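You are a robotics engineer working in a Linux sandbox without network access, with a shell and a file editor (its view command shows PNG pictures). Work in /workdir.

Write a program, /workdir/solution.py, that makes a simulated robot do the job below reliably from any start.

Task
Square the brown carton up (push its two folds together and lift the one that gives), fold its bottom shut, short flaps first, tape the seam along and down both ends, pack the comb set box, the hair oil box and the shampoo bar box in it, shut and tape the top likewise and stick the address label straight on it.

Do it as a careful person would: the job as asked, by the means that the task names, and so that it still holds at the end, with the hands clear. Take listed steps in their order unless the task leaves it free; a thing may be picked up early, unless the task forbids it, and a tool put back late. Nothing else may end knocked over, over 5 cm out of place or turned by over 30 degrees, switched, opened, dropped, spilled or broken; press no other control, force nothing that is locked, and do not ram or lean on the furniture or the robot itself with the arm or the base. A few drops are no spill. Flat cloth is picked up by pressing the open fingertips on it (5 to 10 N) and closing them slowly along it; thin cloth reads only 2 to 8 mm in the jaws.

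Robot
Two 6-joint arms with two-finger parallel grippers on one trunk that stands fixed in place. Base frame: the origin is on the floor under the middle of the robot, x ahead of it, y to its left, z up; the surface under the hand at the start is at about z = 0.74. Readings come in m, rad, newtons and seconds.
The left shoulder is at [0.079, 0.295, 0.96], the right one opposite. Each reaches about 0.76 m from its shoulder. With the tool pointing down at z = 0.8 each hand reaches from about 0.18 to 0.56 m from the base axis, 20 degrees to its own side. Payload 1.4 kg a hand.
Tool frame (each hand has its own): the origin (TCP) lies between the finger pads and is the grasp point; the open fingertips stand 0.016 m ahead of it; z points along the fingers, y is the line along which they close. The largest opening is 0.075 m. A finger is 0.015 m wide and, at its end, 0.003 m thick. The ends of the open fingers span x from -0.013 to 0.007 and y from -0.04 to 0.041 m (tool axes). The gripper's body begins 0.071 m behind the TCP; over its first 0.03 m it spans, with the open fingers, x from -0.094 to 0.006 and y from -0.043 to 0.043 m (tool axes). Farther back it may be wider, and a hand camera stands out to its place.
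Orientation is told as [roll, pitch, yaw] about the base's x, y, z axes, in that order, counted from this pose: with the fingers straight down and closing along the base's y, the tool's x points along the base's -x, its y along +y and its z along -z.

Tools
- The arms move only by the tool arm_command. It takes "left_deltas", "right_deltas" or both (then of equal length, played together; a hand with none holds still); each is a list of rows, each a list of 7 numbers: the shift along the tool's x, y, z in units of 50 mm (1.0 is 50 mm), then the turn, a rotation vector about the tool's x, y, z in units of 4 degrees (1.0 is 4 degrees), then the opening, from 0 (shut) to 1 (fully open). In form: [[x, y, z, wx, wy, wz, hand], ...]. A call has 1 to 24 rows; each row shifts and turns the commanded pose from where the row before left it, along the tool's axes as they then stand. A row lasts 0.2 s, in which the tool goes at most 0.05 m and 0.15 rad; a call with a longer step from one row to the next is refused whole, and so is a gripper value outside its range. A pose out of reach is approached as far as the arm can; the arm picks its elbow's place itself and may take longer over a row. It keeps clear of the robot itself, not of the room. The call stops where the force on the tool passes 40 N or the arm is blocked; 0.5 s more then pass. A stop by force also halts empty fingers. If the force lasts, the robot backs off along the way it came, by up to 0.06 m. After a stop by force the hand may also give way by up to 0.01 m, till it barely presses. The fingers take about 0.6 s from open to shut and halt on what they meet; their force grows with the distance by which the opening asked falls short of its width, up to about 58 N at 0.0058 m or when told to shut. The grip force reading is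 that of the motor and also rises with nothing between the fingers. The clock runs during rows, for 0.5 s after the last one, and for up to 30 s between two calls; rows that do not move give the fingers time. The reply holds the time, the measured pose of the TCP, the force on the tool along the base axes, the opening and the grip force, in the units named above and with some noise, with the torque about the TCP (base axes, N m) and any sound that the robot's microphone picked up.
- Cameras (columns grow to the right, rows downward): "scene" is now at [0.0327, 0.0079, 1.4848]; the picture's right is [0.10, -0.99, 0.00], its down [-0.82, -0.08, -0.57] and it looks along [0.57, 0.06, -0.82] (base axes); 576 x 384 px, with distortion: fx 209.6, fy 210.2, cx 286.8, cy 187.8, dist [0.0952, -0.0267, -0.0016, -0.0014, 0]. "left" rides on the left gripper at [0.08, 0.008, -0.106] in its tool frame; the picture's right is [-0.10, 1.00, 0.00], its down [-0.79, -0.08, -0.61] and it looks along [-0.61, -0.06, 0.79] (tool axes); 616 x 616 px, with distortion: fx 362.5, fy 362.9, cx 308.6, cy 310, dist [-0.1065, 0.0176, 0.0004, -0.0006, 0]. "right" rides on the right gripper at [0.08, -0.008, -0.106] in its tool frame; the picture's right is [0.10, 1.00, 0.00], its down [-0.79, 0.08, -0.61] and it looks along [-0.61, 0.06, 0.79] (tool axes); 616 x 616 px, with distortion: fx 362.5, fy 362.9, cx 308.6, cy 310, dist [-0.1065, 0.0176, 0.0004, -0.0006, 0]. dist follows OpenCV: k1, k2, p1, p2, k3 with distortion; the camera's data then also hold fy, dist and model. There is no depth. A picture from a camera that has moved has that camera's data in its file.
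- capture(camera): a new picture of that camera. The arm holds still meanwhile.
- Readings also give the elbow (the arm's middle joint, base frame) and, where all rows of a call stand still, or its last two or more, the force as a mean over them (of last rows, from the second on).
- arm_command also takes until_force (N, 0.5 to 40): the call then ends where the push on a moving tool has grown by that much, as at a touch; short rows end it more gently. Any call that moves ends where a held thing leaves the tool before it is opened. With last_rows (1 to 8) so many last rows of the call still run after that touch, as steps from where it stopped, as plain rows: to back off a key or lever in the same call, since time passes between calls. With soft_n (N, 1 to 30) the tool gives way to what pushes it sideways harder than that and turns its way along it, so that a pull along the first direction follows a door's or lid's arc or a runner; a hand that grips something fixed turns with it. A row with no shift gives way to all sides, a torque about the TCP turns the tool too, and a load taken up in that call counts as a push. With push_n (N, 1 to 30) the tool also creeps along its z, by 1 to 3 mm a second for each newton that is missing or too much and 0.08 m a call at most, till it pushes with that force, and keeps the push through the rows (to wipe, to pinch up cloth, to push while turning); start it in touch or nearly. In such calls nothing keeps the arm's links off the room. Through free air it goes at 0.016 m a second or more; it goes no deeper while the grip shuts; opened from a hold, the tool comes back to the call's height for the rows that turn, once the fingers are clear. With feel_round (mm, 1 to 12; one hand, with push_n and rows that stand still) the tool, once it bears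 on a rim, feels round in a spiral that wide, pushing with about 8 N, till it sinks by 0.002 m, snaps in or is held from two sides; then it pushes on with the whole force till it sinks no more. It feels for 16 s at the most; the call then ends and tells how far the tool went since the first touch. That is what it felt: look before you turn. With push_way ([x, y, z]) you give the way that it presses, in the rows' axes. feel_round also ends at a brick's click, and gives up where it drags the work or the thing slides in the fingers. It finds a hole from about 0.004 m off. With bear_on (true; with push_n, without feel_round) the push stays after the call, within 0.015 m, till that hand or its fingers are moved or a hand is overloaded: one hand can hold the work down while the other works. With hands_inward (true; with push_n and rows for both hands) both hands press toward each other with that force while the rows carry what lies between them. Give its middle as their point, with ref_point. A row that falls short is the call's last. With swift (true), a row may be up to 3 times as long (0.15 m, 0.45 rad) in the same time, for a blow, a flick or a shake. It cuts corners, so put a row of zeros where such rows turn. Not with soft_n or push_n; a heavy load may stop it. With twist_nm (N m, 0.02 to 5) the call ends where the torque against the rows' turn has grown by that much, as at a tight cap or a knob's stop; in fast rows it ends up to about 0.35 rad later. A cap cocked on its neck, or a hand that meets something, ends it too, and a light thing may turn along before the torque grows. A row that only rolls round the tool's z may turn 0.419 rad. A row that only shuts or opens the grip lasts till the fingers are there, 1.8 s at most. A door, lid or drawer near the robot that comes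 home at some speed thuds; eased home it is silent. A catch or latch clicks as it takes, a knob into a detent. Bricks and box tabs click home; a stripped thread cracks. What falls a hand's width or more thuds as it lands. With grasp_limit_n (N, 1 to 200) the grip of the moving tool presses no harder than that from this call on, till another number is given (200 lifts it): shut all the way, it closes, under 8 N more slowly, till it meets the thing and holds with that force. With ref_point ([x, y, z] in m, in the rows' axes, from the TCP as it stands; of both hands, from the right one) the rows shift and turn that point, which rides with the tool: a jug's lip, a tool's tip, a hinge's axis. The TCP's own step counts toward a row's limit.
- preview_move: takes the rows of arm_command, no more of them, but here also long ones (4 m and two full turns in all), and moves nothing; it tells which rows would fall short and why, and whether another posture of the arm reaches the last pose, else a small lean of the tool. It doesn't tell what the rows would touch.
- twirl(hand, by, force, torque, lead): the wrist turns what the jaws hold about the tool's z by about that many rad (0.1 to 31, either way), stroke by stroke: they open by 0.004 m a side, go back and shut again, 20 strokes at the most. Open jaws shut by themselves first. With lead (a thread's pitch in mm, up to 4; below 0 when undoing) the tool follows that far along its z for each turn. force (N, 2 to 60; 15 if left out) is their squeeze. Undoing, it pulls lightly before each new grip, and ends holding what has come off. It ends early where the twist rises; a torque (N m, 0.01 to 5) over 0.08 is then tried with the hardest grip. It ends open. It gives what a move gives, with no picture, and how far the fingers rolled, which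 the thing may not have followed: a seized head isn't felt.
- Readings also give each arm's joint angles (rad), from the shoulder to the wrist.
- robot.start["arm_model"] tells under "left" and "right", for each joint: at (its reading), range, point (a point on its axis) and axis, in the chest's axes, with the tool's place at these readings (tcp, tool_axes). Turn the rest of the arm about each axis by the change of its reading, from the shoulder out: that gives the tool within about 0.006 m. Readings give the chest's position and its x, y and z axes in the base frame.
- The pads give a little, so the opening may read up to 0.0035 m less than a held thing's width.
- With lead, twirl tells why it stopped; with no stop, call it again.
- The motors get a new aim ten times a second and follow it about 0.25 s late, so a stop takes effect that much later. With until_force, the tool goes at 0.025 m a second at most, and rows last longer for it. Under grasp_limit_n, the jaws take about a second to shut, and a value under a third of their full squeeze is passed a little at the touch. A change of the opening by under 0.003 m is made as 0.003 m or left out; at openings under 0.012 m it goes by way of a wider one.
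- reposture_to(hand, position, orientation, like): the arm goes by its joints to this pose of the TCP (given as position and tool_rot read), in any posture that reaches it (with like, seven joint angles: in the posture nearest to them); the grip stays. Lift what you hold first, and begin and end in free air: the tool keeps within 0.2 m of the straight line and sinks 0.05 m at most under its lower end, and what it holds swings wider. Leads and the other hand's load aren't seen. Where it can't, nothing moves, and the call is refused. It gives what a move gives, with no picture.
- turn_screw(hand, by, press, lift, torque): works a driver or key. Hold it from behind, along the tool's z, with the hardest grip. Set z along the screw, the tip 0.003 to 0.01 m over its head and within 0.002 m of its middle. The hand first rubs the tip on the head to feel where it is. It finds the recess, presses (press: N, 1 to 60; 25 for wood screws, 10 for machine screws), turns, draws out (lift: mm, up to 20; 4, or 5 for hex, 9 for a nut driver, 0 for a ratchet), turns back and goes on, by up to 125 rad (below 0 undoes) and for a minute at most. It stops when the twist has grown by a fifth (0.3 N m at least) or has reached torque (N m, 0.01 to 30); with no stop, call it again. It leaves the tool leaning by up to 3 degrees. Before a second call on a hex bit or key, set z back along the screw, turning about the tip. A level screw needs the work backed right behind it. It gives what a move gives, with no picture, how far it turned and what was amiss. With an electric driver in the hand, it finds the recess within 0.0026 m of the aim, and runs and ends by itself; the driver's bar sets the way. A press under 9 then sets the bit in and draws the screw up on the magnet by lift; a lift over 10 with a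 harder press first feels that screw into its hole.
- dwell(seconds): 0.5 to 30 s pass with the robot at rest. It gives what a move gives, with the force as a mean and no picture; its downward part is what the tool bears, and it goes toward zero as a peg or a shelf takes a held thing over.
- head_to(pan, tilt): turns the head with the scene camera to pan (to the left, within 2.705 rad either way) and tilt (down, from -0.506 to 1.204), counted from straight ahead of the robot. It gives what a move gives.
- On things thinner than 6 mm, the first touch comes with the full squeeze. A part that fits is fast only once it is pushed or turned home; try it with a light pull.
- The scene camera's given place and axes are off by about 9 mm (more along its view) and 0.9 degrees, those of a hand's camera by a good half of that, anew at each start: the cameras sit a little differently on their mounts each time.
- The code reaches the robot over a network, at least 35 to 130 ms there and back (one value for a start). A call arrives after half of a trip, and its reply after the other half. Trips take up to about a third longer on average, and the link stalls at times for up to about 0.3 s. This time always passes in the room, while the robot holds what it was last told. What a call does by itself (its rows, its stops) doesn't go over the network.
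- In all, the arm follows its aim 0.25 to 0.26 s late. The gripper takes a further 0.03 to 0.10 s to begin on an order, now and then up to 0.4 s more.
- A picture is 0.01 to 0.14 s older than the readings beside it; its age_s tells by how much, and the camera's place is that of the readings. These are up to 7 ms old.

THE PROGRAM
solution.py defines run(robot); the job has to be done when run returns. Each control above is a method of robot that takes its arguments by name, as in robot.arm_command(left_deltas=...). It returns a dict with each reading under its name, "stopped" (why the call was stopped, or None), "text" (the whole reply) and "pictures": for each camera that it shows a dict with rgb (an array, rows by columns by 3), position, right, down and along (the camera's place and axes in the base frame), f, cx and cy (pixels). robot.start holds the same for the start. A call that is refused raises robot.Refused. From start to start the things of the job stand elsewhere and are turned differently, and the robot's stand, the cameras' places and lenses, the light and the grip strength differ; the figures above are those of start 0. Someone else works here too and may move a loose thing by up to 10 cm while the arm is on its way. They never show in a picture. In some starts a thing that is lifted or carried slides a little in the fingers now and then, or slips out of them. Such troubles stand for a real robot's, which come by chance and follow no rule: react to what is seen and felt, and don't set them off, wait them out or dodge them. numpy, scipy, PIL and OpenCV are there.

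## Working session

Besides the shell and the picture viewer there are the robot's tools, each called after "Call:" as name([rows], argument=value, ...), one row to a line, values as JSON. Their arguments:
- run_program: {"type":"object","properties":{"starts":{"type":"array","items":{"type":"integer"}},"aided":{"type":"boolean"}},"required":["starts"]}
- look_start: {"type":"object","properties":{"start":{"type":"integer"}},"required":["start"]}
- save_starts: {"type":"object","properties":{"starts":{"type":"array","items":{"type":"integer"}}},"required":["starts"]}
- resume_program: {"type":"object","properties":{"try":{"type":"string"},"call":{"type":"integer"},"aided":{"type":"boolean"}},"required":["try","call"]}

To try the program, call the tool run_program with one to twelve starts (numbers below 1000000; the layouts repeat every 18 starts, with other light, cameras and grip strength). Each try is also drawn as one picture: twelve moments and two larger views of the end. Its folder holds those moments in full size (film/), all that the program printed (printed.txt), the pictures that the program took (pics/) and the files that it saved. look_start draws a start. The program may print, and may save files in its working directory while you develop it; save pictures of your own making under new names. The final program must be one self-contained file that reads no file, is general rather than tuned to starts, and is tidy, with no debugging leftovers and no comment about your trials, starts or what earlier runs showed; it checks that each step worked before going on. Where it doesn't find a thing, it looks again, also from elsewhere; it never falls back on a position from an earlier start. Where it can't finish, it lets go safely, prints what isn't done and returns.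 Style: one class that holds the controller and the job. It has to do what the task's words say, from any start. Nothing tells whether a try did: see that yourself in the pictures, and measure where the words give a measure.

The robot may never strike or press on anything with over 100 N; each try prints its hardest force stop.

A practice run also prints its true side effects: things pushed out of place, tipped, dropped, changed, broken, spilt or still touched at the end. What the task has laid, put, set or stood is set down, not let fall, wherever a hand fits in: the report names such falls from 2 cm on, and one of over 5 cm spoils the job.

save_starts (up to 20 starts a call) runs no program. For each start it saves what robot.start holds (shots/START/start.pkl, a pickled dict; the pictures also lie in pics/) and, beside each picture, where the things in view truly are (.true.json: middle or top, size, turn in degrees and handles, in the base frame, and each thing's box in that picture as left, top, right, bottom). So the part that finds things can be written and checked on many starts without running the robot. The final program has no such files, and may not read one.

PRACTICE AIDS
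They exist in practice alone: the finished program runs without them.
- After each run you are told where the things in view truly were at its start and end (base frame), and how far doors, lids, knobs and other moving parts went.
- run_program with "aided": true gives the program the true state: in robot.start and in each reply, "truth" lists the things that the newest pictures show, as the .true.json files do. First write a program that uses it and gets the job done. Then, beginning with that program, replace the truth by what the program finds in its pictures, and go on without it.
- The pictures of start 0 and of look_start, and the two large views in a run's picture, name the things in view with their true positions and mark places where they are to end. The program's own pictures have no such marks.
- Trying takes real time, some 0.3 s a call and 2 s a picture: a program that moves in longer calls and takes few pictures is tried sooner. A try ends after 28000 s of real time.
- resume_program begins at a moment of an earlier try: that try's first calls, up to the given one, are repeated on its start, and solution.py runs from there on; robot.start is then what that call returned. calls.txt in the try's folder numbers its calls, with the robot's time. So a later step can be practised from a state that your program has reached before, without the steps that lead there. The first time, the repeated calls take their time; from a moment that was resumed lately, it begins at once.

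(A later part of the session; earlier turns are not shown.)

```bash
cd /workdir && cat src/25_things.py src/30_survey.py
```

```text
    # ------------------------------------------------------------------ things

    # A thing's state is its position, its roll, pitch and yaw; the carton's goes on with the angle of its corners
    # and those of its four upper flaps. The carton's frame lies on the table, under the middle of what it rests on.

    @staticmethod
    def frame_of(state):
        return pose(state[:3], rot(Z, state[5]) @ rot(Y, state[4]) @ rot(X, state[3]))

    def place(self, name):
        return self.frame_of(self.things[name])

    def put(self, name, frame):
        """Note a thing's new place."""
        angles = Rotation.from_matrix(frame[:3, :3]).as_euler("xyz", degrees=True)
        self.things[name] = np.r_[frame[:3, 3], angles, self.things.get(name, np.zeros(6))[6:]]

    def carton_parts(self, corner, flaps):
        across = WIDTH * (rot(Z, corner) @ -Y)
        corners = [sx * across / 2 + sy * LENGTH / 2 * Y for sx, sy in ((-1, -1), (-1, 1), (1, 1), (1, -1), (-1, -1))]
        middle = {"lying": pose((0, across[1] / 2, BOARD + across[0] / 2), rot(Y, -90)),
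                  "upside down": pose((HEIGHT / 2 + 0.0015 + FLAP) * Z), "upright": pose((HEIGHT / 2 + 0.003) * Z)}[self.stance]
        parts = []
        for i, (a, b) in enumerate(zip(corners, corners[1:])):
            span, along = np.linalg.norm(b - a), unit(b - a)
            inward = np.cross(along, Z)
            wall = middle @ pose((a + b - inward * BOARD) / 2, np.column_stack([inward, along, Z]))
            hinge = HEIGHT / 2 + (0.0015, -0.0025)[i % 2]
            parts.append((wall, (0.003, span + BOARD, 2 * hinge)))
            parts.append((wall @ pose(hinge * Z, rot(Y, flaps[i])) @ pose(FLAP / 2 * Z), (0.003, span - BOARD, FLAP)))
            if self.stance != "upright":
                parts.append((wall @ pose(-(hinge + FLAP / 2) * Z), (0.003, span - BOARD, FLAP)))
        return parts

    def parts(self, name, state=None, whole=False):
        """The boxes of a thing that have its colour; with `whole`, the others too."""
        state = self.things[name] if state is None else state
        if name == "carton":
            parts = self.carton_parts(state[6], state[7:])
        elif name == "gun":
            parts = [(pose(ROLL, rot(Z, a)), (.104, .0207, .052)) for a in np.arange(8) * 22.5]
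            parts += [(pose(HANDLE), (.128, .018, .031))] + [(pose((.12, -.04, .027)), (.07, .05, .054))] * whole
        elif name == "label":
            parts = [(pose(), LABEL)] + [(pose(FEEDER[0]), FEEDER[1])] * whole
        else:
            parts = [(pose(), BOXES[name])]
        frame = self.frame_of(state)
        return [(frame @ local, size) for local, size in parts]

    def surroundings(self, *left_out):
        return solids(self.fixtures + [p for n in self.things if n not in left_out for p in self.parts(n, whole=True)])

    # ------------------------------------------------------------------ seeing

    @staticmethod
    def chroma(rgb):
        light = np.log(np.maximum(rgb.astype(np.float32), 0) + 4)
        return light[..., ::2] - light[..., 1:2]

    def balance(self, views):
        """Find each camera's cast, from where greys, the table and the carton lie among its colours."""
        casts = np.stack(np.meshgrid(np.arange(-12, 25), np.arange(-36, -3), indexing="ij"), -1).reshape(-1, 2)
        for camera in CAMERAS:
            rgb = np.vstack([cv2.blur(v["rgb"], (3, 3))[::3, ::3].reshape(-1, 3) for v in views if v["camera"] == camera])
            counts = np.histogram2d(*self.chroma(rgb[rgb[:, 1] > 45]).T, 200, [(-1.005, 0.995)] * 2)[0]
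            density = np.log(cv2.GaussianBlur(counts, (0, 0), 1.5) + 1)
            spots = [casts + 100 + np.round(np.array(COLOURS[c][0]) * 100).astype(int) for c in ("grey", "table", "brown")]
            self.table_colour[camera] = casts[np.argmax(sum(density[tuple(s.T)] for s in spots))] / 100

    def share(self, view, rgb, colours):
        """How much nearer (0 to 1) pixel values are to these colours than to any other."""
        if colours == ("white",):
            if "white" not in view:
                sample = view["rgb"][::4, ::4]
                table = sample[self.share(view, sample, ("table",)) > 0.7, 1]
                view["white"] = 1.12 * np.percentile(table, 70) if len(table) > 50 else 130
            return np.minimum(self.share(view, rgb, ("grey",)), np.clip(0.5 + 1.5 * (rgb[..., 1] / view["white"] - 1), 0, 1))
        chroma = self.chroma(rgb) - self.table_colour[view["camera"]].astype(np.float32)
        nearest = [np.inf, np.inf]
        for colour, samples in COLOURS.items():
            for u, v in samples:
                distance = np.hypot(chroma[..., 0] - u, chroma[..., 1] - v)
                nearest[colour in colours] = np.minimum(nearest[colour in colours], distance)
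        return nearest[0] / (nearest[0] + nearest[1])

    def clear_of_robot(self, view):
        """Mask of the pixels that the robot does not hide."""
        if "clear" not in view:
            corners = np.array(list(itertools.product((-0.5, 0.5), repeat=3)))
            rim = np.vstack([np.linspace(a, b, 20) for a, b in itertools.combinations(corners[1::2], 2)])
            groups = [rim * TRUNK[1] + TRUNK[0]]
            for h, (q, width) in view["arms"].items():
                centres, radii = self.balls(h, self.true_pose(h, q), width, loaded=False)
                shells = centres[:, None] + (radii[:, None, None] + 0.002) * np.vstack([corners * 1.3, np.eye(3), -np.eye(3)])
                members = [range(8), range(8, 16), range(16, 20), [18, 20, 21], [19, 22, 23, 24, 25],
                           range(25, 31), range(30, 34)]
                if view["camera"] == h:
                    del members[3]
                groups += [shells[list(m)].reshape(-1, 3) for m in members]
            view["clear"] = view["valid"].copy()
            for points in groups:
                ahead = points[apply(inverse(view["frame"]), points)[:, 2] > 0.02]
                if len(ahead) > 2:
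                    cv2.fillConvexPoly(view["clear"], cv2.convexHull(self.project(view, ahead).astype(np.int32)), 0)
        return view["clear"]

    def sample(self, view, pixels):
        """Values at a grid of pixels, and which of them show something besides the robot."""
        pixels = np.clip(pixels, -9, 2000).astype(np.float32)
        rgb = cv2.remap(view["rgb"].astype(np.float32), pixels, None, cv2.INTER_LINEAR)
        return rgb, cv2.remap(self.clear_of_robot(view), pixels, None, cv2.INTER_NEAREST) > 0

    @staticmethod
    def grid(xs, ys, height):
        return np.stack(np.meshgrid(np.arange(*xs, CELL), np.arange(*ys, CELL), height, indexing="ij"), -1)[:, :, 0]

    def top_view(self, views, colours, height):
        """A map of one height: from +1 where all views show these colours to -1 where none does."""
        grid = self.grid(*MAP, height)
        hits, seen = np.zeros((2,) + grid.shape[:2], np.float32)
        for view in views:
            rgb, clear = self.sample(view, self.project(view, grid))
            hits[clear] += self.share(view, rgb[clear], colours) > 0.5
            seen += clear
        return (2 * hits - seen) / (seen + 0.2)

    def best_match(self, evidence, template, turns):
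        """Score, x, y and yaw at which a square template fits a map best."""
        best, middle = (-np.inf,), (len(template) - 1) / 2
        for yaw in turns:
            turn = cv2.getRotationMatrix2D((middle, middle), float(yaw), 1)
            score = cv2.filter2D(evidence, -1, cv2.warpAffine(template.astype(np.float32), turn, template.shape),
                                 borderType=cv2.BORDER_CONSTANT)
            i, j = np.unravel_index(score.argmax(), score.shape)
            best = max(best, (score[i, j] / np.abs(template).sum(), MAP[0][0] + i * CELL, MAP[1][0] + j * CELL, yaw))
        return best

    def search(self, name, views, turns):
        """Move a thing's state to where its footprint best covers its colour, at any of these yaws."""
        state = self.things[name] * np.r_[0, 0, 1, 1, 1, 0, np.ones(len(self.things[name]) - 6)]
        frames, sizes = solids(self.parts(name, state))
        top = np.max(frames[:, 2, 3] + np.sum(np.abs(frames[:, 2, :3]) * sizes, 1) / 2)
        reach = (np.max(np.linalg.norm(frames[:, :2, 3], axis=1) + np.linalg.norm(sizes, axis=1) / 2) // CELL + 5) * CELL
        cells = self.grid((-reach, reach + CELL / 2), (-reach, reach + CELL / 2), 2.0)
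        lines = unit((0.002, 0.002, -1)) * np.ones((cells[..., 0].size, 1))
        inside = binary_fill_holes(np.isfinite(first_hit(cells.reshape(-1, 3), lines, frames, sizes + 0.002)).reshape(cells.shape[:2]))
        template = 1.7 * inside - 0.7 * binary_dilation(inside, iterations=4)
        state[[0, 1, 5]] = self.best_match(self.top_view(views, self.colours[name], top - 0.002), template, turns)[1:]
        self.things[name] = state

    def outline(self, view, name, radius, colours):
        """Seek a thing's outline within so many pixels of where it is expected.

        Returns how many points of it are in sight and, for those found, their part, place, normal and pixel.
        """
        frames, sizes = solids(self.parts(name))
        part, local, along = edge_points(sizes, 0.014 if name == "carton" else 0.008)
        origin, axes = view["frame"][:3, 3], view["frame"][:3, :3]
        points = placed(frames[part], local)
        pixels = self.project(view, points)
        tangent = self.project(view, placed(frames[part], local + 0.004 * along)) - pixels
        normals = tangent[:, ::-1] * (1, -1) / (np.linalg.norm(tangent, axis=1, keepdims=True) + 1e-9)
        covered = [np.isfinite(first_hit(origin, self.sight_lines(view, pixels + s * normals) @ axes.T, frames, sizes)) for s in (-0.3, 0.3)]
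        normals[covered[1]] *= -1
        keep = np.flatnonzero((covered[0] != covered[1]) & (np.linalg.norm(tangent, axis=1) > 0.4)
                              & np.all((pixels > 0) & (pixels < view["rgb"].shape[1::-1]), axis=1))
        hidden = first_hit(origin, self.sight_lines(view, pixels[keep]) @ axes.T, *self.surroundings(name))
        keep = keep[hidden > np.linalg.norm(points[keep] - origin, axis=1) - 0.012]
        if len(keep) == 0:
            return 0, keep, local[keep], normals[keep], pixels[keep]
        offsets = np.arange(-radius - 4, radius + 4.1, 0.5)
        rgb, clear = self.sample(view, pixels[keep, None] + offsets[:, None] * normals[keep, None])
        total = np.cumsum(np.clip(2 * self.share(view, cv2.blur(rgb, (2, 1)), colours) - 0.5, 0, 1), axis=1)
        drop = (2 * total[:, 8:-8] - total[:, :-16] - total[:, 16:]) / 8
        best = np.argmax(drop - 0.25 * (offsets[8:-8] / radius) ** 2, axis=1)
        rows = np.arange(len(keep))
        slope = np.sum((rgb[:, 2:] - rgb[:, :-2]) ** 2, axis=2)
        near = best[:, None] + 7 + np.arange(-3, 4)
        weights = slope[rows[:, None], near] ** 2 + 1e-9
        offset = np.sum(offsets[near + 1] * weights, axis=1) / weights.sum(1)
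        in_sight = clear[:, 2 * radius:2 * radius + 17].all(1)
        found = clear[rows[:, None], best[:, None] + np.arange(17)].all(1) & (drop[rows, best] > 0.4)
        keep = keep[found]
        return in_sight.sum(), part[keep], local[keep], normals[keep], pixels[keep] + offset[found, None] * normals[keep]

    def fit(self, spreads, views, radii=(12, 8, 4, 3), cameras=False):
        """Fit things to their outlines; `spreads` tells for each how far each number of its state may be off.

        With `cameras`, the robot's errors are fitted too. Returns for each thing the part of its outline that was
        found where it now belongs, and how many points that are.
        """
        prior = {n: self.things[n] for n in spreads}
        free = {n: np.flatnonzero(spreads[n]) for n in spreads}
        cuts = np.cumsum([len(f) for f in free.values()])
        x = np.r_[np.zeros(cuts[-1]), np.concatenate([self.errors[c] for c in CAMERAS]) / ERROR_SPREAD if cameras else []]

        def states(x):
            changed = {n: prior[n].copy() for n in spreads}
            for n, change in zip(spreads, np.split(x, cuts)):
                changed[n][free[n]] += change * np.array(spreads[n])[free[n]]
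            return changed

        def misses(x):
            frames = {n: solids(self.parts(n, state))[0] for n, state in states(x).items()}
            errors = self.split_errors(x[cuts[-1]:]) if cameras else None
            eyes = [self.camera_frame(v, errors) if cameras else v["frame"] for v in views]
            return np.concatenate([np.sum((self.project(views[i], placed(frames[n][part], local), eyes[i]) - pixels) * normals, 1)
                                   for i, n, _, part, local, normals, pixels in sights])

        def residuals(x):
            return np.r_[misses(x) * trust / 2, x[:cuts[-1]], self.error_prior(x[cuts[-1]:]) if cameras else []]

        for radius in radii:
            sights = [(i, n, *self.outline(v, n, radius, self.colours[n])) for i, v in enumerate(views) for n in spreads]
            for scale in (radius / 2, radius / 5):
                trust = 1 / np.sqrt(1 + (misses(x) / scale) ** 2) ** 1.5
                x = x + newton_step(residuals, x)
            self.things.update(states(x))
            if cameras:
                self.adopt_errors(x[cuts[-1]:], views)
        agree = np.abs(misses(x)) < 2
        owner = np.repeat([s[1] for s in sights], [len(s[3]) for s in sights])
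        return {n: (agree[owner == n].sum() / (1 + sum(s[2] for s in sights if s[1] == n)), agree[owner == n].sum()) for n in spreads}

    # ------------------------------------------------------------------ the room

    def survey(self):
        """Look at the table from all sides, calibrate the robot on those views and find everything."""
        views = []
        for angles in (REST,) + SURVEY + (REST,):
            self.move(**{h: [(f, FULL_OPENING) for f in self.by_joints(h, self.aim[h], self.true_pose(h, np.radians(angles)))]
                         for h in HANDS}, speed=1.25)
            views += self.looks(*(CAMERAS if angles in (REST, SURVEY[1], SURVEY[4], SURVEY[8]) else HANDS))
        self.take_in(views)

    def take_in(self, views):
        self.balance(views)
        self.calibrate(views)
        self.things["carton"] = np.r_[0, 0, TABLE, 0, 0, 0, 2, np.zeros(4)]
        self.search("carton", views, range(-88, 90, 4))
        for name, height in [("gun", 0), ("label", 0.075)] + [(n, size[2] / 2) for n, size in BOXES.items()]:
            self.things[name] = np.array([0, 0, TABLE + height, 0, 0, 0])
            self.search(name, views, self.things["carton"][5] + np.arange(-90, 270 if name == "gun" else 90, 5))
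        spreads = {n: np.r_[ON_TABLE, np.zeros(len(state) - 6)] for n, state in self.things.items()}
        self.fit(spreads, views, (8, 4))
        self.seen = self.fit(spreads, views, (6, 4, 3), cameras=True)
        self.map_room(views)

    def map_room(self, views):
        """Find the table's corner by the side wall, and the things that have to be left alone."""
        cells, heading = self.grid(*MAP, TABLE), self.things["carton"][5]
        frames, sizes = self.surroundings()
        taken = distances(cells.reshape(-1, 3), frames, sizes + (0, 0, 0.15)).min(1).reshape(cells.shape[:2]) < 0.015
        table = np.where(taken, 1, self.top_view(views, ("table",), TABLE)).astype(np.float32)
        near, bins, best = np.linalg.norm(cells[..., :2], axis=2) < 0.8, np.arange(-1, 1, CELL), (-np.inf,)
        for yaw in np.arange(-25, 26) + np.round(heading):
            local = cells[near] @ rot(Z, yaw)
            sums = np.histogram2d(-local[:, 0], local[:, 1], bins, weights=table[near] - 0.1)[0].cumsum(0).cumsum(1)
            i, j = np.unravel_index(sums.argmax(), sums.shape)
            best = max(best, (sums[i, j], yaw, -bins[i + 1], bins[j + 1]))
        self.table_corner = on_table(0, 0, best[1]) @ pose((*best[2:], 0))
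        self.fixtures = [(self.table_corner @ pose((1, -1, -0.1)), (2.02, 2, 0.2)), (self.table_corner @ pose((0, 0.1, 0)), (4, 0.2, 2))]

        width, length, lean = LEAFLET
        x, y, _ = np.moveaxis(self.grid(*[(-0.26, 0.261)] * 2, 0), 2, 0)
        sheet = (x > 0) & (x < 0.07) & (np.abs(y) < width / 2)
        template = 2.0 * sheet - ((x > -0.04) & (x < 0.07) & (np.abs(y) < width / 2 + 0.03))
        evidence = np.where(taken, 0, self.top_view(views, ("white",), TABLE) - table + 0.5).astype(np.float32) / 2
        self.leaflet = score, *foot = self.best_match(evidence, template, best[1] + np.arange(-30, 31, 2))
        if score > 0.2:
            self.fixtures.append((on_table(*foot) @ pose(rotation=rot(Y, lean)) @ pose((0.04, 0, length / 2)), (0.09, width + 0.02, length)))

        cloth = (self.top_view(views, ("yellow",), TABLE + 0.015) > 0).astype(np.uint8)
        for contour in cv2.findContours(cloth, cv2.RETR_EXTERNAL, cv2.CHAIN_APPROX_NONE)[0]:
            if cv2.contourArea(contour) * CELL ** 2 > 0.004:
                centre, size, yaw = cv2.minAreaRect(cells[contour[:, 0, 1], contour[:, 0, 0], :2].astype(np.float32))
                self.fixtures.append((on_table(*centre, yaw), (*size, 0.07)))
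```

```bash
cd /workdir && cat steps.py
```

```text
def grip(c,h,width,limit=200):
    c.opening[h]=width
    return c.call('arm_command',**{h+'_deltas':[[0,0,0,0,0,0,width/FULL_OPENING]]},grasp_limit_n=limit)
def brief(c,tag,hands=HANDS): print(tag,*[f"{h[0]} {(c.miss(h)*1e3).round(0)} {felt(c,h)[0]}" for h in hands])
def rep(c,tag,hands=HANDS): print(tag,angles(c),*[f"{h[0]} {(c.miss(h)*1e3).round(0)} {felt(c,h)[0]}" for h in hands])
def flip_up(c,C,S):
    h='right'
    def hand(P,t,e,back=0.):
        H=apply(pose((0,0,0),rot(Y,t)),(-.185,0,.1715))
        return P@pose(H,rot(Y,e))@pose((-.062-back,0,0),rot(Y,-90)@down(90,0)@rot(Y,-30))
    P=C@pose((.135,0,0));Q=S@pose((-.0865,0,0))
    c.move(right=[(f,.075) for f in route(c,h,shifted(hand(P,0,16,.06),(0,0,.06)))])
    c.move(right=hand(P,0,16,.05));c.settle(h)
    c.move(right=hand(P,0,16),speed=.5);c.settle(h)
    grip(c,h,0.,30);rep(c,'shut',[h])
    c.move(right=[shifted(hand(P,16,16),(0,0,.0)),shifted(hand(P,30,30),(0,0,.02)),shifted(hand(Q,50,50),(0,0,.02)),shifted(hand(Q,70,70),(0,0,.015))],speed=.6);rep(c,'carried',[h])
    c.move(right=(hand(Q,70,70),-2*Z),speed=.4);rep(c,'70',[h])
    c.move(right=[hand(Q,80,72),hand(Q,90,74)],speed=.4);rep(c,'90',[h])
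    c.move(right=0*Z);grip(c,h,.05);c.move(right=[hand(Q,90,68,.015),shifted(hand(Q,90,55,.02),(0,0,.05)),shifted(hand(Q,90,50,.02),(0,0,.08))])
    park(c,h);rep(c,'free',[])
def short_flaps(c,S,H):
    def short(s,a,r=.065,off=.005,f=0.):
        return S@tip_at(np.array([0,s*.122,H-.003])+rot(X,s*a)@(0,s*off,r),rot(Y,-np.interp(a,[0,90],[22,12]))@down(-90*s,np.interp(a,[90,156],[35,16]))),S[:3,:3]@rot(X,s*a)@(0,-s*f,0)
    c.move(**{h:[(f,0.) for f in route(c,h,short(SIDE[h],0,.11,.04)[0])] for h in HANDS})
    c.move(**both(lambda s:short(s,0,.065,.02)));c.settle(*HANDS)
    c.move(**both(lambda s:[short(s,a,f=4.*(a>0)) for a in [*range(0,151,15),156]]),speed=.6);c.call('dwell',seconds=8);rep(c,'150')
    c.move(**both(lambda s:[short(s,a) for a in(135,120,105,90,70,50)]+[short(s,0,.11,.03)]));rep(c,'free',[])
def long_flap(c,S,H,s,S2=None,tilt=76):
    h='left'
    def pinch(a,back=0.):
        return S@pose((-s*.0865,0,H),rot(Y,s*a))@pose((0,.106,.064),rot(X,-tilt)@down(-90,0))@pose((0,0,-back))
    solid(c,S,H+.0855);c.travel(h,pinch(0,.05),.05);no_carton(c);c.settle(h)
    c.move(left=pinch(0),speed=.6);c.settle(h)
    c.move(left=.015);grip(c,h,0.,30)
    if S2 is not None:
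        S1=S;path=[]
        for t in(.25,.5,.75,1): S=blend(S1,S2,t);path.append(pinch(0))
        c.move(left=path,speed=.5);rep(c,'turned',[h])
    c.move(left=-3.5*Z);rep(c,'pinched',[h])
    c.move(left=[pinch(a) for a in(15,30,45)],speed=.6);rep(c,'45',[h])
    c.move(left=[pinch(a) for a in(60,80)],speed=.6);c.call('dwell',seconds=5);rep(c,'80',[h])
    c.move(left=[pinch(60),(pinch(46),0*Z)]);grip(c,h,.03)
    c.move(left=pinch(46,.06));rep(c,'free',[])
COM=np.array([.03,-.005,.027])
def take_gun(c,G,g):
    h='right';T=G@g
    c.travel(h,shifted(T,(0,0,.06)),.055);c.obstacles.pop('gun',None);c.move(right=shifted(T,(0,0,.045)));c.settle(h)
    c.move(right=T,speed=.5);c.settle(h);c.move(right=.03);grip(c,h,0.,200)
    c.load[h]=(4.2,apply(inverse(g),COM));c.working_point[h]=apply(inverse(g),ROLLER)
    c.move(right=shifted(T,(0,0,.025)),speed=.4);carry_gun(c,g)
def lay_gun(c,G,g):
    h='right';T=G@g;c.travel(h,shifted(T,(0,0,.06)));c.carried[h]=np.zeros((0,4))
    c.move(right=shifted(T,(0,0,.025)),speed=.7);c.settle(h,tolerance=.003);c.move(right=shifted(T,(0,0,.002)),speed=.3)
    c.load[h]=(0.,TIP);c.working_point[h]=TIP;c.move(right=T,speed=.3);grip(c,h,.05);c.move(right=shifted(T,(0,0,.09)))
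def gun_truth(c):
    c.cap('scene');t=c.truth.get('red tape gun')
    if t is None: c.cap('right');t=c.truth.get('red tape gun')
    print('gun',t['centre'],t['yaw'],t['tilt']);return pose((*t['centre'][:2],.74),rot(Z,t['yaw']))
def seam_pose(S,y,z,al,x=0.):
    R=np.column_stack([-Z,-Y,np.cross(Y,-Z)])@rot(Z,98-al)
    return S@pose(np.array([x,y,z])-R@ROLLER,R)

def solid(c,S,H): c.obstacles['carton']=(S@pose((0,0,H/2)),(.175,.246,H))
def tape(c,S,H,g,F=6.5,N=12):
    A=S[:3,:3];D=.05
    def hold(z,y=.075): return S@tip_at((0,y,H+.003+z),down(-90,27))
    def side(z): return S@tip_at((.062,0.01,H+.002+z),rot((-.64,.77,0),47)@down(-60,0))
    def gun(y,z,al,fy=0,fz=0): return seam_pose(S,y,z,al)@g,A@(0,fy,fz)
    solid(c,S,H+.06);c.travel('left',hold(.08),.075);no_carton(c);c.move(left=hold(.06));c.settle('left')
    c.move(left=[(hold(.04),-3*Z),(hold(.02),-7*Z),(hold(.0),-N*Z,.06)],speed=.5);rep(c,'held',['left'])
    solid(c,S,H+.03);c.travel('right',gun(-.17,H+.03,90)[0]);no_carton(c);c.move(right=gun(-.15,H-D,90));c.settle('right');c.mark('held')
    c.move(right=gun(-.135,H-D,90),speed=.2)
    c.move(right=gun(-.135,H-D,90,F),left=A@(0,-.65*F,-N),speed=.5);rep(c,'wall')
    c.move(right=gun(-.135,H-.004,90,F),speed=.2);rep(c,'edge')
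    c.move(right=gun(-.135,H-.004,90,.5),left=-N*Z,speed=.5)
    c.move(right=[gun(-.134,H+.014,88),gun(-.116,H+.018,86)],speed=.4);brief(c,'over')
    c.move(right=gun(-.116,H+.013,86,0,-F),speed=.3);brief(c,'down')
    c.move(right=gun(-.045,H+.013,87,1,-F),speed=.3);rep(c,'mid')
    c.move(left=[(hold(0),0*Z),hold(.03,.085),(side(.025),0.)]);c.move(left=side(.01));c.move(left=side(0),speed=.3);c.move(left=-N*Z);rep(c,'side');c.mark('side')
    c.move(right=[gun(.03,H+.013,58,1,-F),gun(.112,H+.013,44,1,-F)],speed=.3);rep(c,'end')
    c.move(right=[gun(.116,H+.013,43),gun(.137,H+.012,42),gun(.14,H-.018,41),gun(.135,H-.018,41)],speed=.4);brief(c,'corner')
    c.move(right=gun(.135,H-.018,41,-F,-1),left=A@(0,.55*F,-N),speed=.5);brief(c,'wall')
    c.move(right=gun(.135,H-D-.005,41,-F,-1),speed=.2);brief(c,'foot');c.mark('foot')
    cut(c,S,H,g)
def cut(c,S,H,g,N=12):
    A=S[:3,:3];D=.05
    def side(z): return S@tip_at((.062,0.01,H+.002+z),rot((-.64,.77,0),47)@down(-60,0))
    def gun(y,z,al,fy=0,fz=0): return seam_pose(S,y,z,al)@g,A@(0,fy,fz)
    for al in(56,62,68):
        c.move(right=gun(.123+max(.012,-.0275*np.cos(np.radians(al+63))),H-D-.005,al,-4),speed=.3);brief(c,al)
        if 'snap' in c.state['text']: break
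    c.move(right=gun(.141,H-D,al),left=-N*Z,speed=.5);brief(c,'off')
    c.move(right=[gun(.16,H-D,al),gun(.16,H+.05,al)]);c.move(left=0*Z);c.move(left=side(.025));rep(c,'clear',[])
    solid(c,S,H);c.travel('left',c.rest_pose('left'));rep(c,'left away',[])
def carry_gun(c,g): c.carried['right']=np.c_[apply(inverse(g),GUN[:,:3]),GUN[:,3]]
def flip2(c,S,S2,N=5.):
    """roll away from the robot, held between two fingertips"""
    P=np.array([-.066,.164])
    def at(t,pivot):
        r=rot(Y,t)@(P[0]-.0865,0,P[1]-(.1865 if t>90 else 0))
        return r[0]+pivot,r[2]
    def tips(F,x,z,out=0.,f=0.,fz=0.,t=0):
        return both(lambda s:(F@tip_at((x,s*(.1235+out),z),rot(X,-45)@down(-12,0) if s>0 else rot(Y,-np.interp(t,[90,180],[50,15]))@rot(X,36)@down(-25,0)),F[:3,:3]@(0,-s*f,fz)))
    def go(L,**k): c.move(**{h:[w[h] for w in L] for h in HANDS},**k)
    for h in HANDS: c.travel(h,tips(S,*P,.035)[h][0],0.)
    del c.obstacles['carton']
    go([tips(S,*P,.015)]);c.settle(*HANDS);go([tips(S,*P,.002)],speed=.3);go([tips(S,*P,.002,N)],speed=.5);rep(c,'clamped');c.mark('clamped')
    go([tips(blend(S,S2,t),P[0],P[1]+.004,.002,N) for t in(.25,.5,.75,1)],speed=.5);rep(c,'yawed')
    go([tips(S2,*at(t,p),.002,N) for t,p in((10,.05),(20,.01),(32,-.03))],speed=.5);rep(c,'32')
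    go([tips(S2,*at(t,-.03),.002,N,-1) for t in(42,52,62)],speed=.5);rep(c,'62')
    go([tips(S2,*at(t,-.03),.002,N) for t in(72,81,90)],speed=.5);rep(c,'90')
    go([tips(S2,*at(90.01,.01),.002,N)],speed=.5);rep(c,'back')
    go([tips(S2,*at(t,.01),.002,N,-1.5,t) for t in(91,100,110,120,130)],speed=.5);rep(c,'130')
    go([tips(S2,*at(t,p),.002,N,0,t) for t,p in((140,0),(150,-.02),(165,-.05),(180,-.0865))],speed=.5);rep(c,'180')
    x,z=at(180,-.0865)
    go([tips(S2,x,z,.002,t=180)],speed=.5);go([tips(S2,x,z+.01,.03,t=180)]);rep(c,'free')
    solid(c,S2,.19)
    for h in HANDS: c.travel(h,c.rest_pose(h))
BOX={'comb':(.15,.048,.026),'hair':(.125,.042,.04),'shampoo':(.078,.054,.032)}
def open_carton(c,S):
    c.obstacles.pop('carton',None)
    for s in(1,-1): c.obstacles[f'long{s}']=(S@pose((s*.0865,0,.095)),(.004,.246,.19));c.obstacles[f'short{s}']=(S@pose((0,s*.122,.0925)),(.176,.004,.185))
def no_carton(c):
    for k in('carton','long1','long-1','short1','short-1'): c.obstacles.pop(k,None)
def pack(c,S,name,x,push,depth=.017,floor=.008):
    h='left';L,w,t=BOX[name];B=c.obstacles[name][0];B=pose((*B[:2,3],.74),B[:3,:3]@rot(Z,90))
    g=tip_at((0,0,t-depth),down(-90,16))
    solid(c,S,.19);c.travel(h,shifted(B@g,(0,0,.05)),w+.016);c.settle(h);del c.obstacles[name]
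    c.move(left=B@g,speed=.5);c.settle(h);c.move(left=w+.006);grip(c,h,0.,9);print(name,c.width(h),c.state['left_grasp_force'])
    c.move(left=shifted(B@g,(0,0,.06)),speed=.6);brief(c,'lifted',[h])
    c.carried[h]=np.c_[apply(inverse(g),[(0,y,t/2) for y in np.linspace(-L/2+.02,L/2-.02,4)]),[.028]*4]
    def at(z,x=x): return S@pose((x,-.032,z+floor),rot(Y,-np.interp(z,[.06,.19],[3+x*250,16])))@g
    c.travel(h,at(.21));c.carried[h]=np.zeros((0,4));no_carton(c);open_carton(c,S);c.settle(h)
    c.move(left=[at(.16),at(.11),at(.06),at(.04)],speed=.7);brief(c,'in',[h]);c.move(left=at(.002),speed=.3);brief(c,'down',[h])
    grip(c,h,w+.007);c.move(left=at(depth+.012),speed=.6);c.tell(name)
    if push:
        def tip(x,z): return S@tip_at((x,-.032,z),rot(Y,-5-x*250)@down(-90,16))
        c.move(left=0.);x0=x-push*(w/2+.014);z=floor+t
        c.move(left=[tip(x0,z+.012),tip(x0,floor+.012)],speed=.6);c.move(left=tip(push*(.082-w-.003),floor+.012),speed=.4);brief(c,'pushed',[h])
        c.move(left=[tip(push*.015,floor+.015),tip(0,.07)],speed=.7)
    c.move(left=[at(.06,0),at(.13,0),at(.19,0)]);c.tell(name);no_carton(c)
def top_short(c,S,H):
    def short(s,a,r=.065,off=.005,f=0.,x=0.):
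        return S@tip_at(np.array([x,s*.122,H-.003])+rot(X,s*a)@(0,s*off,r),rot(Y,-np.interp(a,[0,90],[22,12]))@down(-90*s,np.interp(a,[90,156],[35,16]))),S[:3,:3]@rot(X,s*a)@(0,-s*f,0)
    solid(c,S,H+.0855)
    for h in HANDS: c.travel(h,short(SIDE[h],0,.11,.04)[0],0.)
    no_carton(c)
    c.move(**both(lambda s:short(s,0,.065,.02)));c.settle(*HANDS)
    c.move(**both(lambda s:[short(s,min(a,156 if s>0 else 118),f=4.*(a>0)) for a in [*range(0,151,15),156]]),speed=.6);c.call('dwell',seconds=8);rep(c,'150')
    c.move(left=[short(1,a) for a in(135,120,105,90,70,50)]+[short(1,0,.11,.03)],right=[short(-1,105,f=2),short(-1,98,f=2,x=.03)]);rep(c,'free')
    return short
def shift(c,S,S2,H,top,N=5.):
    def tips(F,out=0.,f=0.,dz=0.):
        return both(lambda s:(F@tip_at((0,s*(.1235+out),H-.03+dz),rot(X,-45)@down(-12,0) if s>0 else rot(Y,-52)@rot(X,32)@down(-28,0)),F[:3,:3]@(0,-s*f,0)))
    def go(L,**k): c.move(**{h:[w[h] for w in L] for h in HANDS},**k)
    solid(c,S,top)
    for h in HANDS: c.travel(h,tips(S,.035)[h][0],0.)
    no_carton(c)
    go([tips(S,.015)]);c.settle(*HANDS);go([tips(S,.002)],speed=.3);go([tips(S,.002,N)],speed=.5)
    go([tips(blend(S,S2,t),.002,N,.003) for t in(.25,.5,.75,1)],speed=.5);go([tips(S2,.002,N)],speed=.5)
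    go([tips(S2,.002)],speed=.5);go([tips(S2,.035)]);solid(c,S2,top)
    for h in HANDS: c.travel(h,c.rest_pose(h))
    S=S2 if fake(c) else stand(c)
    print('shifted',S[:3,3],np.degrees(np.arctan2(S[1,0],S[0,0])));solid(c,S,top);return S
```

```bash
cd /workdir && cat dev.py b.sh build.sh v.sh p.sh tmp/fake.py; cat exp/s1.py exp/u6.py exp/v2.py
```

```text
# development wrapper: logging, resume state
import pickle, time, os, sys
np.set_printoptions(precision=4, suppress=True, linewidth=200, legacy='1.25')
class Dev(CartonPacker):
    verbose=True
    def __init__(s, robot):
        s.n=0; s.log=[]
        if 'RESUME' in globals():
            s.robot=robot; s.state=robot.start
            run_,name=RESUME.split(); s.restore(f'/workdir/runs/{run_}/mark_{name}.pkl')
            if type(robot).__name__=='Fake': robot.st=dict(s.state)
        else: super().__init__(robot)
    def call(s,name,**k):
        t=time.time()
        r=super().call(name,**k); s.n+=1
        s.log.append((s.n,name,k,{a:b for a,b in r.items() if a not in('pictures',)},{h:s.aim[h].copy() for h in HANDS}))
        if r['stopped']: print('   lag',{h:(np.linalg.norm(s.command[h][:3,3]-s.reading(h)[:3,3]).round(3)) for h in HANDS})
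        for l in r['text'].split('\n'):
            if l.startswith('heard'): print(f'   #{s.n}',l)
        if 'truth' in r and r['truth']: s.truth={x['name']:x for x in r['truth']}
        if s.verbose and name=='arm_command':
            for h in HANDS:
                if h+'_deltas' in k:
                    T=s.tool(h)
                    print(f"#{s.n} {h[0]} t={r['time_s']} aim",s.aim[h][:3,3].round(3),'err',((T[:3,3]-s.aim[h][:3,3])*1000).round(1),np.degrees(T[:3,:3]@turn_between(s.aim[h],T)).round(1),'F',r[h+'_contact_force'],'w',r[h+'_gripper_width'],r[h+'_grasp_force'],(r['stopped'] or '')[:75])
            for l in r['text'].split('\n'):
                if not any(l.startswith(p) for p in('time_s','left_','right_','chest','head pan','left joints allow','right joints allow','stopped in','stops so far')): print('   TEXT',l)
        return r
    def play(s,rows,**o):
        for h,l in rows.items():
            m=[s.joints_for(h,f)[1] for _,_,f in l]
            if min(m)<0:
                i=int(np.argmin(m)); print('!!! UNREACHABLE',h,'row',i,'of',len(m),round(min(m),3),l[i][2][:3,3],s.joints_for(h,l[i][2])[0].round(2))
                if getattr(s,'strict',True) and min(m)<-.1: raise Failed('unreachable')
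        if type(s.robot).__name__=='Fake':
            worst={}
            for i in range(len(next(iter(rows.values())))):
                B={h:s.balls(h,*((rows[h][i][2],rows[h][i][0]) if h in rows else (s.aim[h],s.opening[h]))) for h in HANDS}
                D=np.linalg.norm(B['left'][0][:,None]-B['right'][0],axis=2)-B['left'][1][:,None]-B['right'][1]
                g={'arms':(D.min()-.012,tuple(map(int,np.unravel_index(D.argmin(),D.shape))))}
                for h in rows:
                    g[h+' body']=(s.body_gap(h,*B[h])-.012,0)
                    for n,(F,size) in getattr(s,'obstacles',{}).items():
                        d=box_distance(B[h][0],F,size)-B[h][1]
                        if n=='table': d[[0,8]]=1
                        g[h+' '+n]=(d.min(),int(d.argmin()))
                for k,v in g.items():
                    if v[0]<worst.get(k,(0,))[0]: worst[k]=(round(float(v[0]),3),v[1],i)
            if worst:
                import traceback
                print('!!! TIGHT',[f.line[:70] for f in traceback.extract_stack() if 'solution' in f.filename and f.name not in('play','move','run')][-1],worst)
        r=super().play(rows,**o)
        if r: print(f'#{s.n} STOPPED',r[:100],[l[:170] for l in s.state['text'].split('\n') if 'out of reach' in l])
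        return r
    def way(s,h,goal,op):
        r=super().way(h,goal,op)
        if r is None:
            o=s.other_arm(h);P=s.by_joints(h,s.aim[h],goal);G=np.array([s.gaps(h,f,op,o) for f in [s.aim[h]]+P])
            print('!!! NO WAY',h,{k:(G[0,i].round(3),G[:,i].min().round(3),G[-1,i].round(3)) for i,k in enumerate(['arms','body',*s.obstacles]) if G[:,i].min()<.025},s.reach(h,[s.aim[h]]),s.reach(h,[goal]))
        return r
    def cap(s,c):
        r=s.call('capture',camera=c); return r['pictures'][c]
    def tell(s,*names,cam='scene'):
        if cam: s.cap(cam)
        out=[]
        for n,t in getattr(s,'truth',{}).items():
            if 'now' in t: out.append(f"{''.join(w[0] for w in n.split()[2:4])}={t['now']:.1f}")
            elif n=='brown carton' or any(k in n for k in names): out.append(f"{n} {t.get('centre')} yaw {t.get('yaw')} tilt {t.get('tilt')}")
        print(f'   #{s.n} TRUTH',' '.join(sorted(out)))
    def mark(s,name):
        d={k:v for k,v in s.__dict__.items() if k not in('robot','log','verbose')}; d['state']={k:v for k,v in s.state.items() if k!='pictures'}
        pickle.dump(d,open(f'mark_{name}.pkl','wb')); print(f'=== MARK {name} at call {s.n}')
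    def restore(s,path):
        s.working_point={h:TIP for h in HANDS}; s.load={h:(0.,TIP) for h in HANDS}; s.carried={h:np.zeros((0,4)) for h in HANDS}
        s.__dict__.update(pickle.load(open(path,'rb')))
    def done(s):
        pickle.dump(s.log,open('log.pkl','wb'))
def run(robot):
    c=Dev(robot)
    try: experiment(c)
    finally: c.done()
def begin(c,n=0):
    c.errors=pickle.load(open(f'/workdir/tmp/err_{n}.pkl','rb'))
    for h in HANDS: c.aim[h]=c.tool(h)
def finger(point,R,y=0.0):
    return pose(np.asarray(point,float)-R@(TIP+(0,y,0)),R)
def angles(c,cam='scene',allof=False):
    if cam: c.cap(cam)
    t=c.truth; w=[v['now'] if 'back' not in n else 180-v['now'] for n,v in t.items() if n.endswith('wall')]
    s=' '.join(sorted(f"{''.join(w[0] for w in n.split()[2:4])}={v['now']:.0f}" for n,v in t.items() if n.endswith('flap') and (allof or abs(v['now'])>.5)))
    b=t.get('brown carton',{})
    return f"W={w[0] if w else -1:.1f} {s} C={b.get('centre')} {b.get('yaw')}/{b.get('tilt')}"
ROLLER=np.array([.142,-.053,.029])
GUN=np.array([(.142,-.053,z,.013) for z in(.012,.042)]+[(.125,-.03,z,.014) for z in (.012,.042)]+[(.038+.03*np.cos(a),.008+.03*np.sin(a),.027,.028) for a in np.arange(6)*np.pi/3]+[(x,-.018,.029,.016) for x in(-.05,-.08,-.11,-.14)])
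def gun_pose(point,travel,up,phi):
    """gun frame with the roller's centre at point, on a surface with this outward normal"""
    n=-unit(up); t=unit(travel); z=np.cross(t,n)
    R=np.column_stack([n,-t,z])@rot(Z,-phi)
    return pose(np.asarray(point,float)-R@ROLLER,R)
def route(c,h,goal,n=None):
    a=c.motor_angles(h,c.aim[h]);b=c.motor_angles(h,goal)
    n=n or max(2,int(np.abs(a-b).max()/.1)+1)
    return [c.true_pose(h,a+(b-a)*t) for t in np.arange(1,n)/n]+[goal]

def felt(c,h):
    """force that the working point exerts, from the springs' deflection"""
    q=c.joints_for(h,c.reading(h))[0];qc=c.joints_for(h,c.command[h])[0]
    tau=(qc-q)*JOINT_STIFFNESS-c.torques(h,q,(c.load[h][0]*Z,c.load[h][1]))
    J=np.column_stack([c.torques(h,q,(e,c.working_point[h])) for e in np.eye(3)]);w=1/(JOINT_FRICTION*JOINT_STIFFNESS)
    f=np.linalg.lstsq(J*w[:,None],tau*w,rcond=None)[0]
    return f.round(1),(tau-J@f).round(2)
def front(c):
    """frame C of the lying carton from the truth"""
    c.cap('scene');b=c.truth['brown carton'];return pose((*b['centre'][:2],.74),rot(Z,b['yaw']+90))
def both(f): return {h:f(SIDE[h]) for h in HANDS}

def obstacles(c,n=0):
    import glob,json
    T={t['name']:t for f in glob.glob(f'/workdir/shots/{n}/pics/*.true.json') for t in json.load(open(f))['things']}
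    T.setdefault('red tape gun',dict(centre=[.483,-.404,.77],yaw=2))
    def fr(k): return pose(T[k]['centre'],rot(Z,T[k]['yaw']))
    c.obstacles={k.split()[0]:(fr(k),T[k]['size']) for k in('comb set box','hair oil box','shampoo bar box','label feeder')}
    G=fr('red tape gun');G[2,3]=.74
    c.obstacles.update(roll=(G@pose((.038,.008,.027)),(.1,.1,.054)),head=(G@pose((.12,-.04,.027)),(.07,.05,.054)),handle=(G@pose((-.09,-.018,.023)),(.125,.021,.046)),table=(pose((0,0,.64)),(4,4,.2)),wall=(pose((0,.57,1)),(4,.2,2)))
    b=T['brown carton'];c.obstacles['leaflet']=(pose((*b['centre'][:2],.74),rot(Z,b['yaw']+90))@pose((.35,-.19,.12)),(.12,.4,.24))
def stand(c,cam='scene'):
    """centre frame (on the table, y along the seam) of the standing carton, from the truth"""
    c.cap(cam);t=c.truth;b=t['brown carton'];W=[v['now'] if 'back' not in n else 180-v['now'] for n,v in t.items() if n.endswith('wall')][0]
    yaw=(b['yaw']+180)%180-90
    F=pose((*b['centre'][:2],.74),rot(Z,yaw));m=[v for n,v in t.items() if n.split()[2:3] in(['left'],['right'],['back'])][0]['centre']
    return F@pose((np.sign(apply(inverse(F),m)[0])*.0865,0,0))
def fake(c): return type(c.robot).__name__=='Fake'
def park(c,*hands):
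    c.move(**{h:route(c,h,pose((.27,.33*SIDE[h],1.03),down(0,15))) for h in hands})
def peek_pose(c,h,target,direction,dist=.2):
    d=unit(direction);best=None
    for a in range(0,360,10):
        R0=tool_axes(d,unit(np.cross(d,(.3,.5,.8))))@rot(Z,a)@rot(Y,18)
        T=pose(np.asarray(target)-dist*d-R0@(.08,0,-.106),R0);m=c.reach(h,[T])
        B=c.balls(h,T,.075);m=min(m,.3,10*c.body_gap(h,*B),10*(B[0][:,2]-B[1]-.76).min())-.02*(R0[:,0]@Z<0)
        if best is None or m>best[0]: best=m,T
    return best[1]
def peek(c,h,target,direction,dist=.2):
    c.move(**{h:[(f,.075) for f in route(c,h,peek_pose(c,h,target,direction,dist))]});c.cap(h)
import inspect
EXP0=inspect.currentframe().f_lineno
#!/bin/bash
# build + dry run
cd /workdir; ./build.sh $1 && OMP_NUM_THREADS=1 python3 tmp/fake.py ${2:-0} 2>&1 | grep -E "!!!|Error|line " | cut -c1-200 | head -${3:-12}; echo built
#!/bin/bash
# usage: build.sh exp/file.py  -> solution.py for development
cd /workdir
cat src/[0-8]*.py > lib.py
cat lib.py steps.py dev.py $1 > solution.py
python3 -c "import ast;ast.parse(open('solution.py').read())"
#!/bin/bash
# v.sh cols width items...  ; item = pic number (14), fN = film moment, 'hands' = all hand pics, 'scenes'; RUN=dir to choose the run
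d=${RUN:-$(ls -d /workdir/runs/* | tail -1)}; c=$1; w=$2; shift 2; rm -f /workdir/tmp/m.png; fs=()
for i in "$@"; do
 case $i in
  f*) fs+=($d/film/$(printf %02d ${i#f})_*.png);;
  hands) fs+=($(ls $d/pics/*_left.png $d/pics/*_right.png 2>/dev/null| grep -v /000_));;
  scenes) fs+=($(ls $d/pics/*_scene.png | grep -v /000_));;
  *) fs+=($(ls $d/pics/$(printf %03d $i)_*.png));;
 esac
done
python3 /workdir/tmp/mont.py $c $w "${fs[@]}"
#!/bin/bash
d=$(ls -d /workdir/runs/* | tail -1); echo $d; head -${1:-40} $d/printed.txt | cut -c1-${2:-220}
# dry run of solution.py against a kinematic dummy, to catch unreachable poses and typos
import sys,pickle,runpy,numpy as np,os
from scipy.spatial.transform import Rotation as Ro
os.makedirs('/tmp/fake',exist_ok=True); os.chdir('/tmp/fake')
class Fake:
    Refused=Exception
    def __init__(s,n):
        s.start=pickle.load(open(f'/workdir/shots/{n}/start.pkl','rb')); import glob,json; s.start['truth']=[t for f in glob.glob(f'/workdir/shots/{n}/pics/*.true.json') for t in json.load(open(f))['things']]; s.st=dict(s.start); s.st['text']='time_s'
    def arm_command(s,**k):
        s.st=dict(s.st)
        for h in('left','right'):
            R0=np.diag([-1.,1,-1]);p=np.array(s.st[h+'_position']);R=Ro.from_euler('xyz',s.st[h+'_tool_rot']).as_matrix()@R0
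            for r in k.get(h+'_deltas',[]):
                p=p+R@np.array(r[:3])*.05; R=R@Ro.from_rotvec(np.radians(np.array(r[3:6])*4)).as_matrix(); s.st[h+'_gripper_width']=r[6]*.075
            s.st[h+'_position']=list(p); s.st[h+'_tool_rot']=list(Ro.from_matrix(R@R0).as_euler('xyz'))
        return s.st
    def capture(s,camera): return dict(stopped=None,text='',pictures={camera:s.start['pictures'][camera]})
    def __getattr__(s,n): return lambda **k:s.st
g=runpy.run_path('/workdir/solution.py'); g['Dev'].verbose=False; g['Dev'].strict=False
g['run'](Fake(int(sys.argv[1]) if len(sys.argv)>1 else 0))
RESUME='018_start0 sq'
def experiment(c):
    c.verbose=False;obstacles(c)
    C=pose((.489,-.035,.74),rot(Z,0))
    def R(a,r=.157,out=25,x=-.042): return C@finger((x,-.12-r*np.cos(np.radians(a)),r*np.sin(np.radians(a))),rot(X,out)@down(0,30),-.0385)
    def P(a,r=.145,off=.005): return C@tip_at(np.array([-.01,-.12,0])+rot(X,-a)@(0,-r,-off),rot(X,55)@down(0,20))
    def pin(x,y,z): return C@finger((x,y,z),tool_axes(rot(Z,-25)@rot(Y,48)@X,(0,1,0)))
    c.move(right=[R(100),R(110)],speed=.4);c.call('dwell',seconds=8)
    c.move(right=[R(90),R(70),R(50),R(40),shifted(R(40),(0,-.05,.05))],speed=.7)
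    c.move(left=[(shifted(c.aim['left'],(-.01,0,.015)),0*Z),pin(-.16,.02,.03)],right=(shifted(P(45),(0,-.13,.06)),0.))
    C=front(c)
    c.move(left=[pin(-.11,.03,.015)])
    c.move(left=(pin(-.11,.03,.006),-7*Z),speed=.4);print(angles(c))
    C=pose((.46,-.10,.74))
    c.move(left=pin(-.11,.03,.006),speed=.3);print(angles(c),felt(c,'left')[0],c.miss('left'))
    C=front(c)
    c.mark('dragged')
    c.move(right=[shifted(P(45),(0,-.05,0))],left=-9*Z)
    c.move(right=[P(a) for a in(45,60,75,90,105)],speed=.5);print(angles(c))
    c.move(right=[P(a) for a in(120,136)],speed=.5);print(angles(c))
    c.call('dwell',seconds=15);print(angles(c))
    c.move(right=[P(a) for a in(120,105,90,70)],speed=.5);print(angles(c))
    c.move(left=[(shifted(c.aim['left'],(-.01,0,.015)),0*Z),pin(-.17,.04,.05),pin(-.17,.2,.2)]);print(angles(c))
    c.mark('square')
RESUME='064_start0 near'
def experiment(c):
    c.verbose=False;c.strict=False
    H=.1035;g=c.g;S=c.S if fake(c) else stand(c)
    def on(a,off=0.,f=0.): return S@tip_at(np.array([-.0865,-.07,H])+rot(Y,a)@(-.003-off,0,.055),rot(Y,-15)@down(90,15)),S[:3,:3]@rot(Y,a)@(f,0,0)
    solid(c,S,H+.06);c.travel('right',shifted(on(44,.015)[0],(0,0,.05)),0.);no_carton(c)
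    c.move(right=on(44,.012));c.move(right=[on(44)]+[on(a,0,f) for a,f in((55,2),(70,4),(80,5),(90,6))],speed=.5);rep(c,'pressed')
    long_flap(c,S,H,-1,tilt=48)
    c.move(right=[on(90),on(70),on(44),on(44,.02),shifted(on(44,.02)[0],(0,0,.04))],speed=.6);rep(c,'let go',[]);c.mark('long')
    S=shift(c,S,pose((.42,-.075,.74),rot(Z,49)),H,H+.06);c.S=S;c.mark('station')
    take_gun(c,pose((.472,-.419,.74),rot(Z,66)),g)
    tape(c,S,H,g)
    G2=pose((.47,-.42,.74),rot(Z,66));lay_gun(c,G2,g);c.obstacles['gun']=(G2@pose((0,0,.027)),(.31,.13,.054));c.travel('right',c.rest_pose('right'));rep(c,'taped',[]);c.mark('taped')
RESUME='065_start0 taped'
def experiment(c):
    c.verbose=False;c.strict=False;h='left'
    S=c.S;H=.1035;solid(c,S,H)
    B=pose((.516,.18,.74));c.obstacles['shampoo']=(shifted(B,(0,0,.016)),(.054,.078,.032))
    def hook(x,z): return B@tip_at((.027+x,0,.032+z),rot(Y,45)@tool_axes(X,Y))
    c.travel(h,hook(-.025,.025),0.);del c.obstacles['shampoo'];c.settle(h)
    c.move(left=[hook(.008,.004),hook(.013,-.004)],speed=.3);brief(c,'hooked',[h]);c.cap(h);c.move(left=-3*Z)
    c.move(left=(hook(-.04,-.004),(-2,0,-3)),speed=.3);brief(c,'dragged',[h]);c.move(left=0*Z);c.move(left=hook(-.05,.02));c.tell('shampoo')
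    t=c.truth['shampoo bar box'];B=pose((*t['centre'][:2],.74),rot(Z,t['yaw']+90));g=tip_at((0,0,.032-.013),down(-90,16))
    if fake(c): B=shifted(B,(-.05,0,0))
    c.obstacles['shampoo']=(shifted(B,(0,0,.016)),(.054,.078,.032))
    c.travel(h,shifted(B@g,(0,0,.04)),.07);del c.obstacles['shampoo'];c.settle(h);c.move(left=B@g,speed=.5);c.move(left=.06);grip(c,h,0.,9);print(c.width(h))
    B2=pose((.34,.28,.74));c.move(left=[shifted(B@g,(0,0,.04)),shifted(B2@g,(0,0,.04)),shifted(B2@g,(0,0,.002))],speed=.6);grip(c,h,.07);c.move(left=shifted(B2@g,(0,0,.06)))
    c.obstacles['shampoo']=(shifted(B2,(0,0,.016)),(.054,.078,.032));c.tell('shampoo')
    L=pose((.606,.202,.815),rot(Z,9))
    def pinch(x,z=0.,p=25): return L@tip_at((x,0,z),rot(Y,p)@tool_axes(X,Y))
    c.travel(h,pinch(-.075,.008),.03);c.settle(h)
    c.move(left=pinch(-.043),speed=.3);c.settle(h);c.move(left=.012);grip(c,h,0.,200)
    c.move(left=[pinch(x,z) for x,z in((-.043,.008),(-.04,.025),(-.04,.06),(-.07,.12))],speed=.4)
    def lab(tag): c.cap('left');c.cap('scene');t=c.truth.get('address label');print(tag,t and (apply(inverse(S),t['centre']).round(3),t['yaw'],t['tilt'],t.get('foot_top_z')))
    def lay(y,z,p): return S@tip_at((.035,y,H+.002+z),rot(Z,-90)@rot(Y,p)@tool_axes(X,Y))
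    c.carried[h]=np.array([(0,0,.06,.04),(0,0,.1,.04)])
    c.travel(h,lay(.035,.075,25));c.carried[h]=np.zeros((0,4));no_carton(c);c.settle(h);lab('above');c.mark('above')
    for y,z,p in((.03,.05,25),(.036,.03,27),(.041,.012,30),(.043,.004,32)):
        c.move(left=lay(y,z,p),speed=.3);lab(z)
    def dab(y,z): return S@tip_at((.035,y,H+.002+z),down(40,20))
    solid(c,S,H);c.travel('right',dab(-.045,.03),0.);no_carton(c)
    for y in(-.045,-.02): c.move(right=[dab(y,.01),dab(y,0),-5*Z,-5*Z,(0*Z,dab(y,0))],speed=.5)
    c.move(right=[dab(-.02,.01),dab(-.01,.01),dab(-.01,0),-5*Z],speed=.5);lab('pressed');c.mark('pressed')
    c.move(left=.012);c.move(left=lay(.05,.004,32),speed=.2);lab('opened');c.move(left=[lay(.07,.004,32),lay(.1,.02,32)],speed=.2);lab('out')
    solid(c,S,H);c.travel('left',c.rest_pose('left'));no_carton(c);lab('away')
    c.move(right=[(dab(.05,0),S[:3,:3]@(0,2,-5))],speed=.3);c.move(right=[(0*Z,dab(.05,0)),dab(.05,.04)]);solid(c,S,H);c.travel('right',c.rest_pose('right'))
    c.travel(h,peek_pose(c,h,apply(S,(.035,0,H)),S[:3,:3]@(0,-.8,-.5),.2),.075);lab('end')
```

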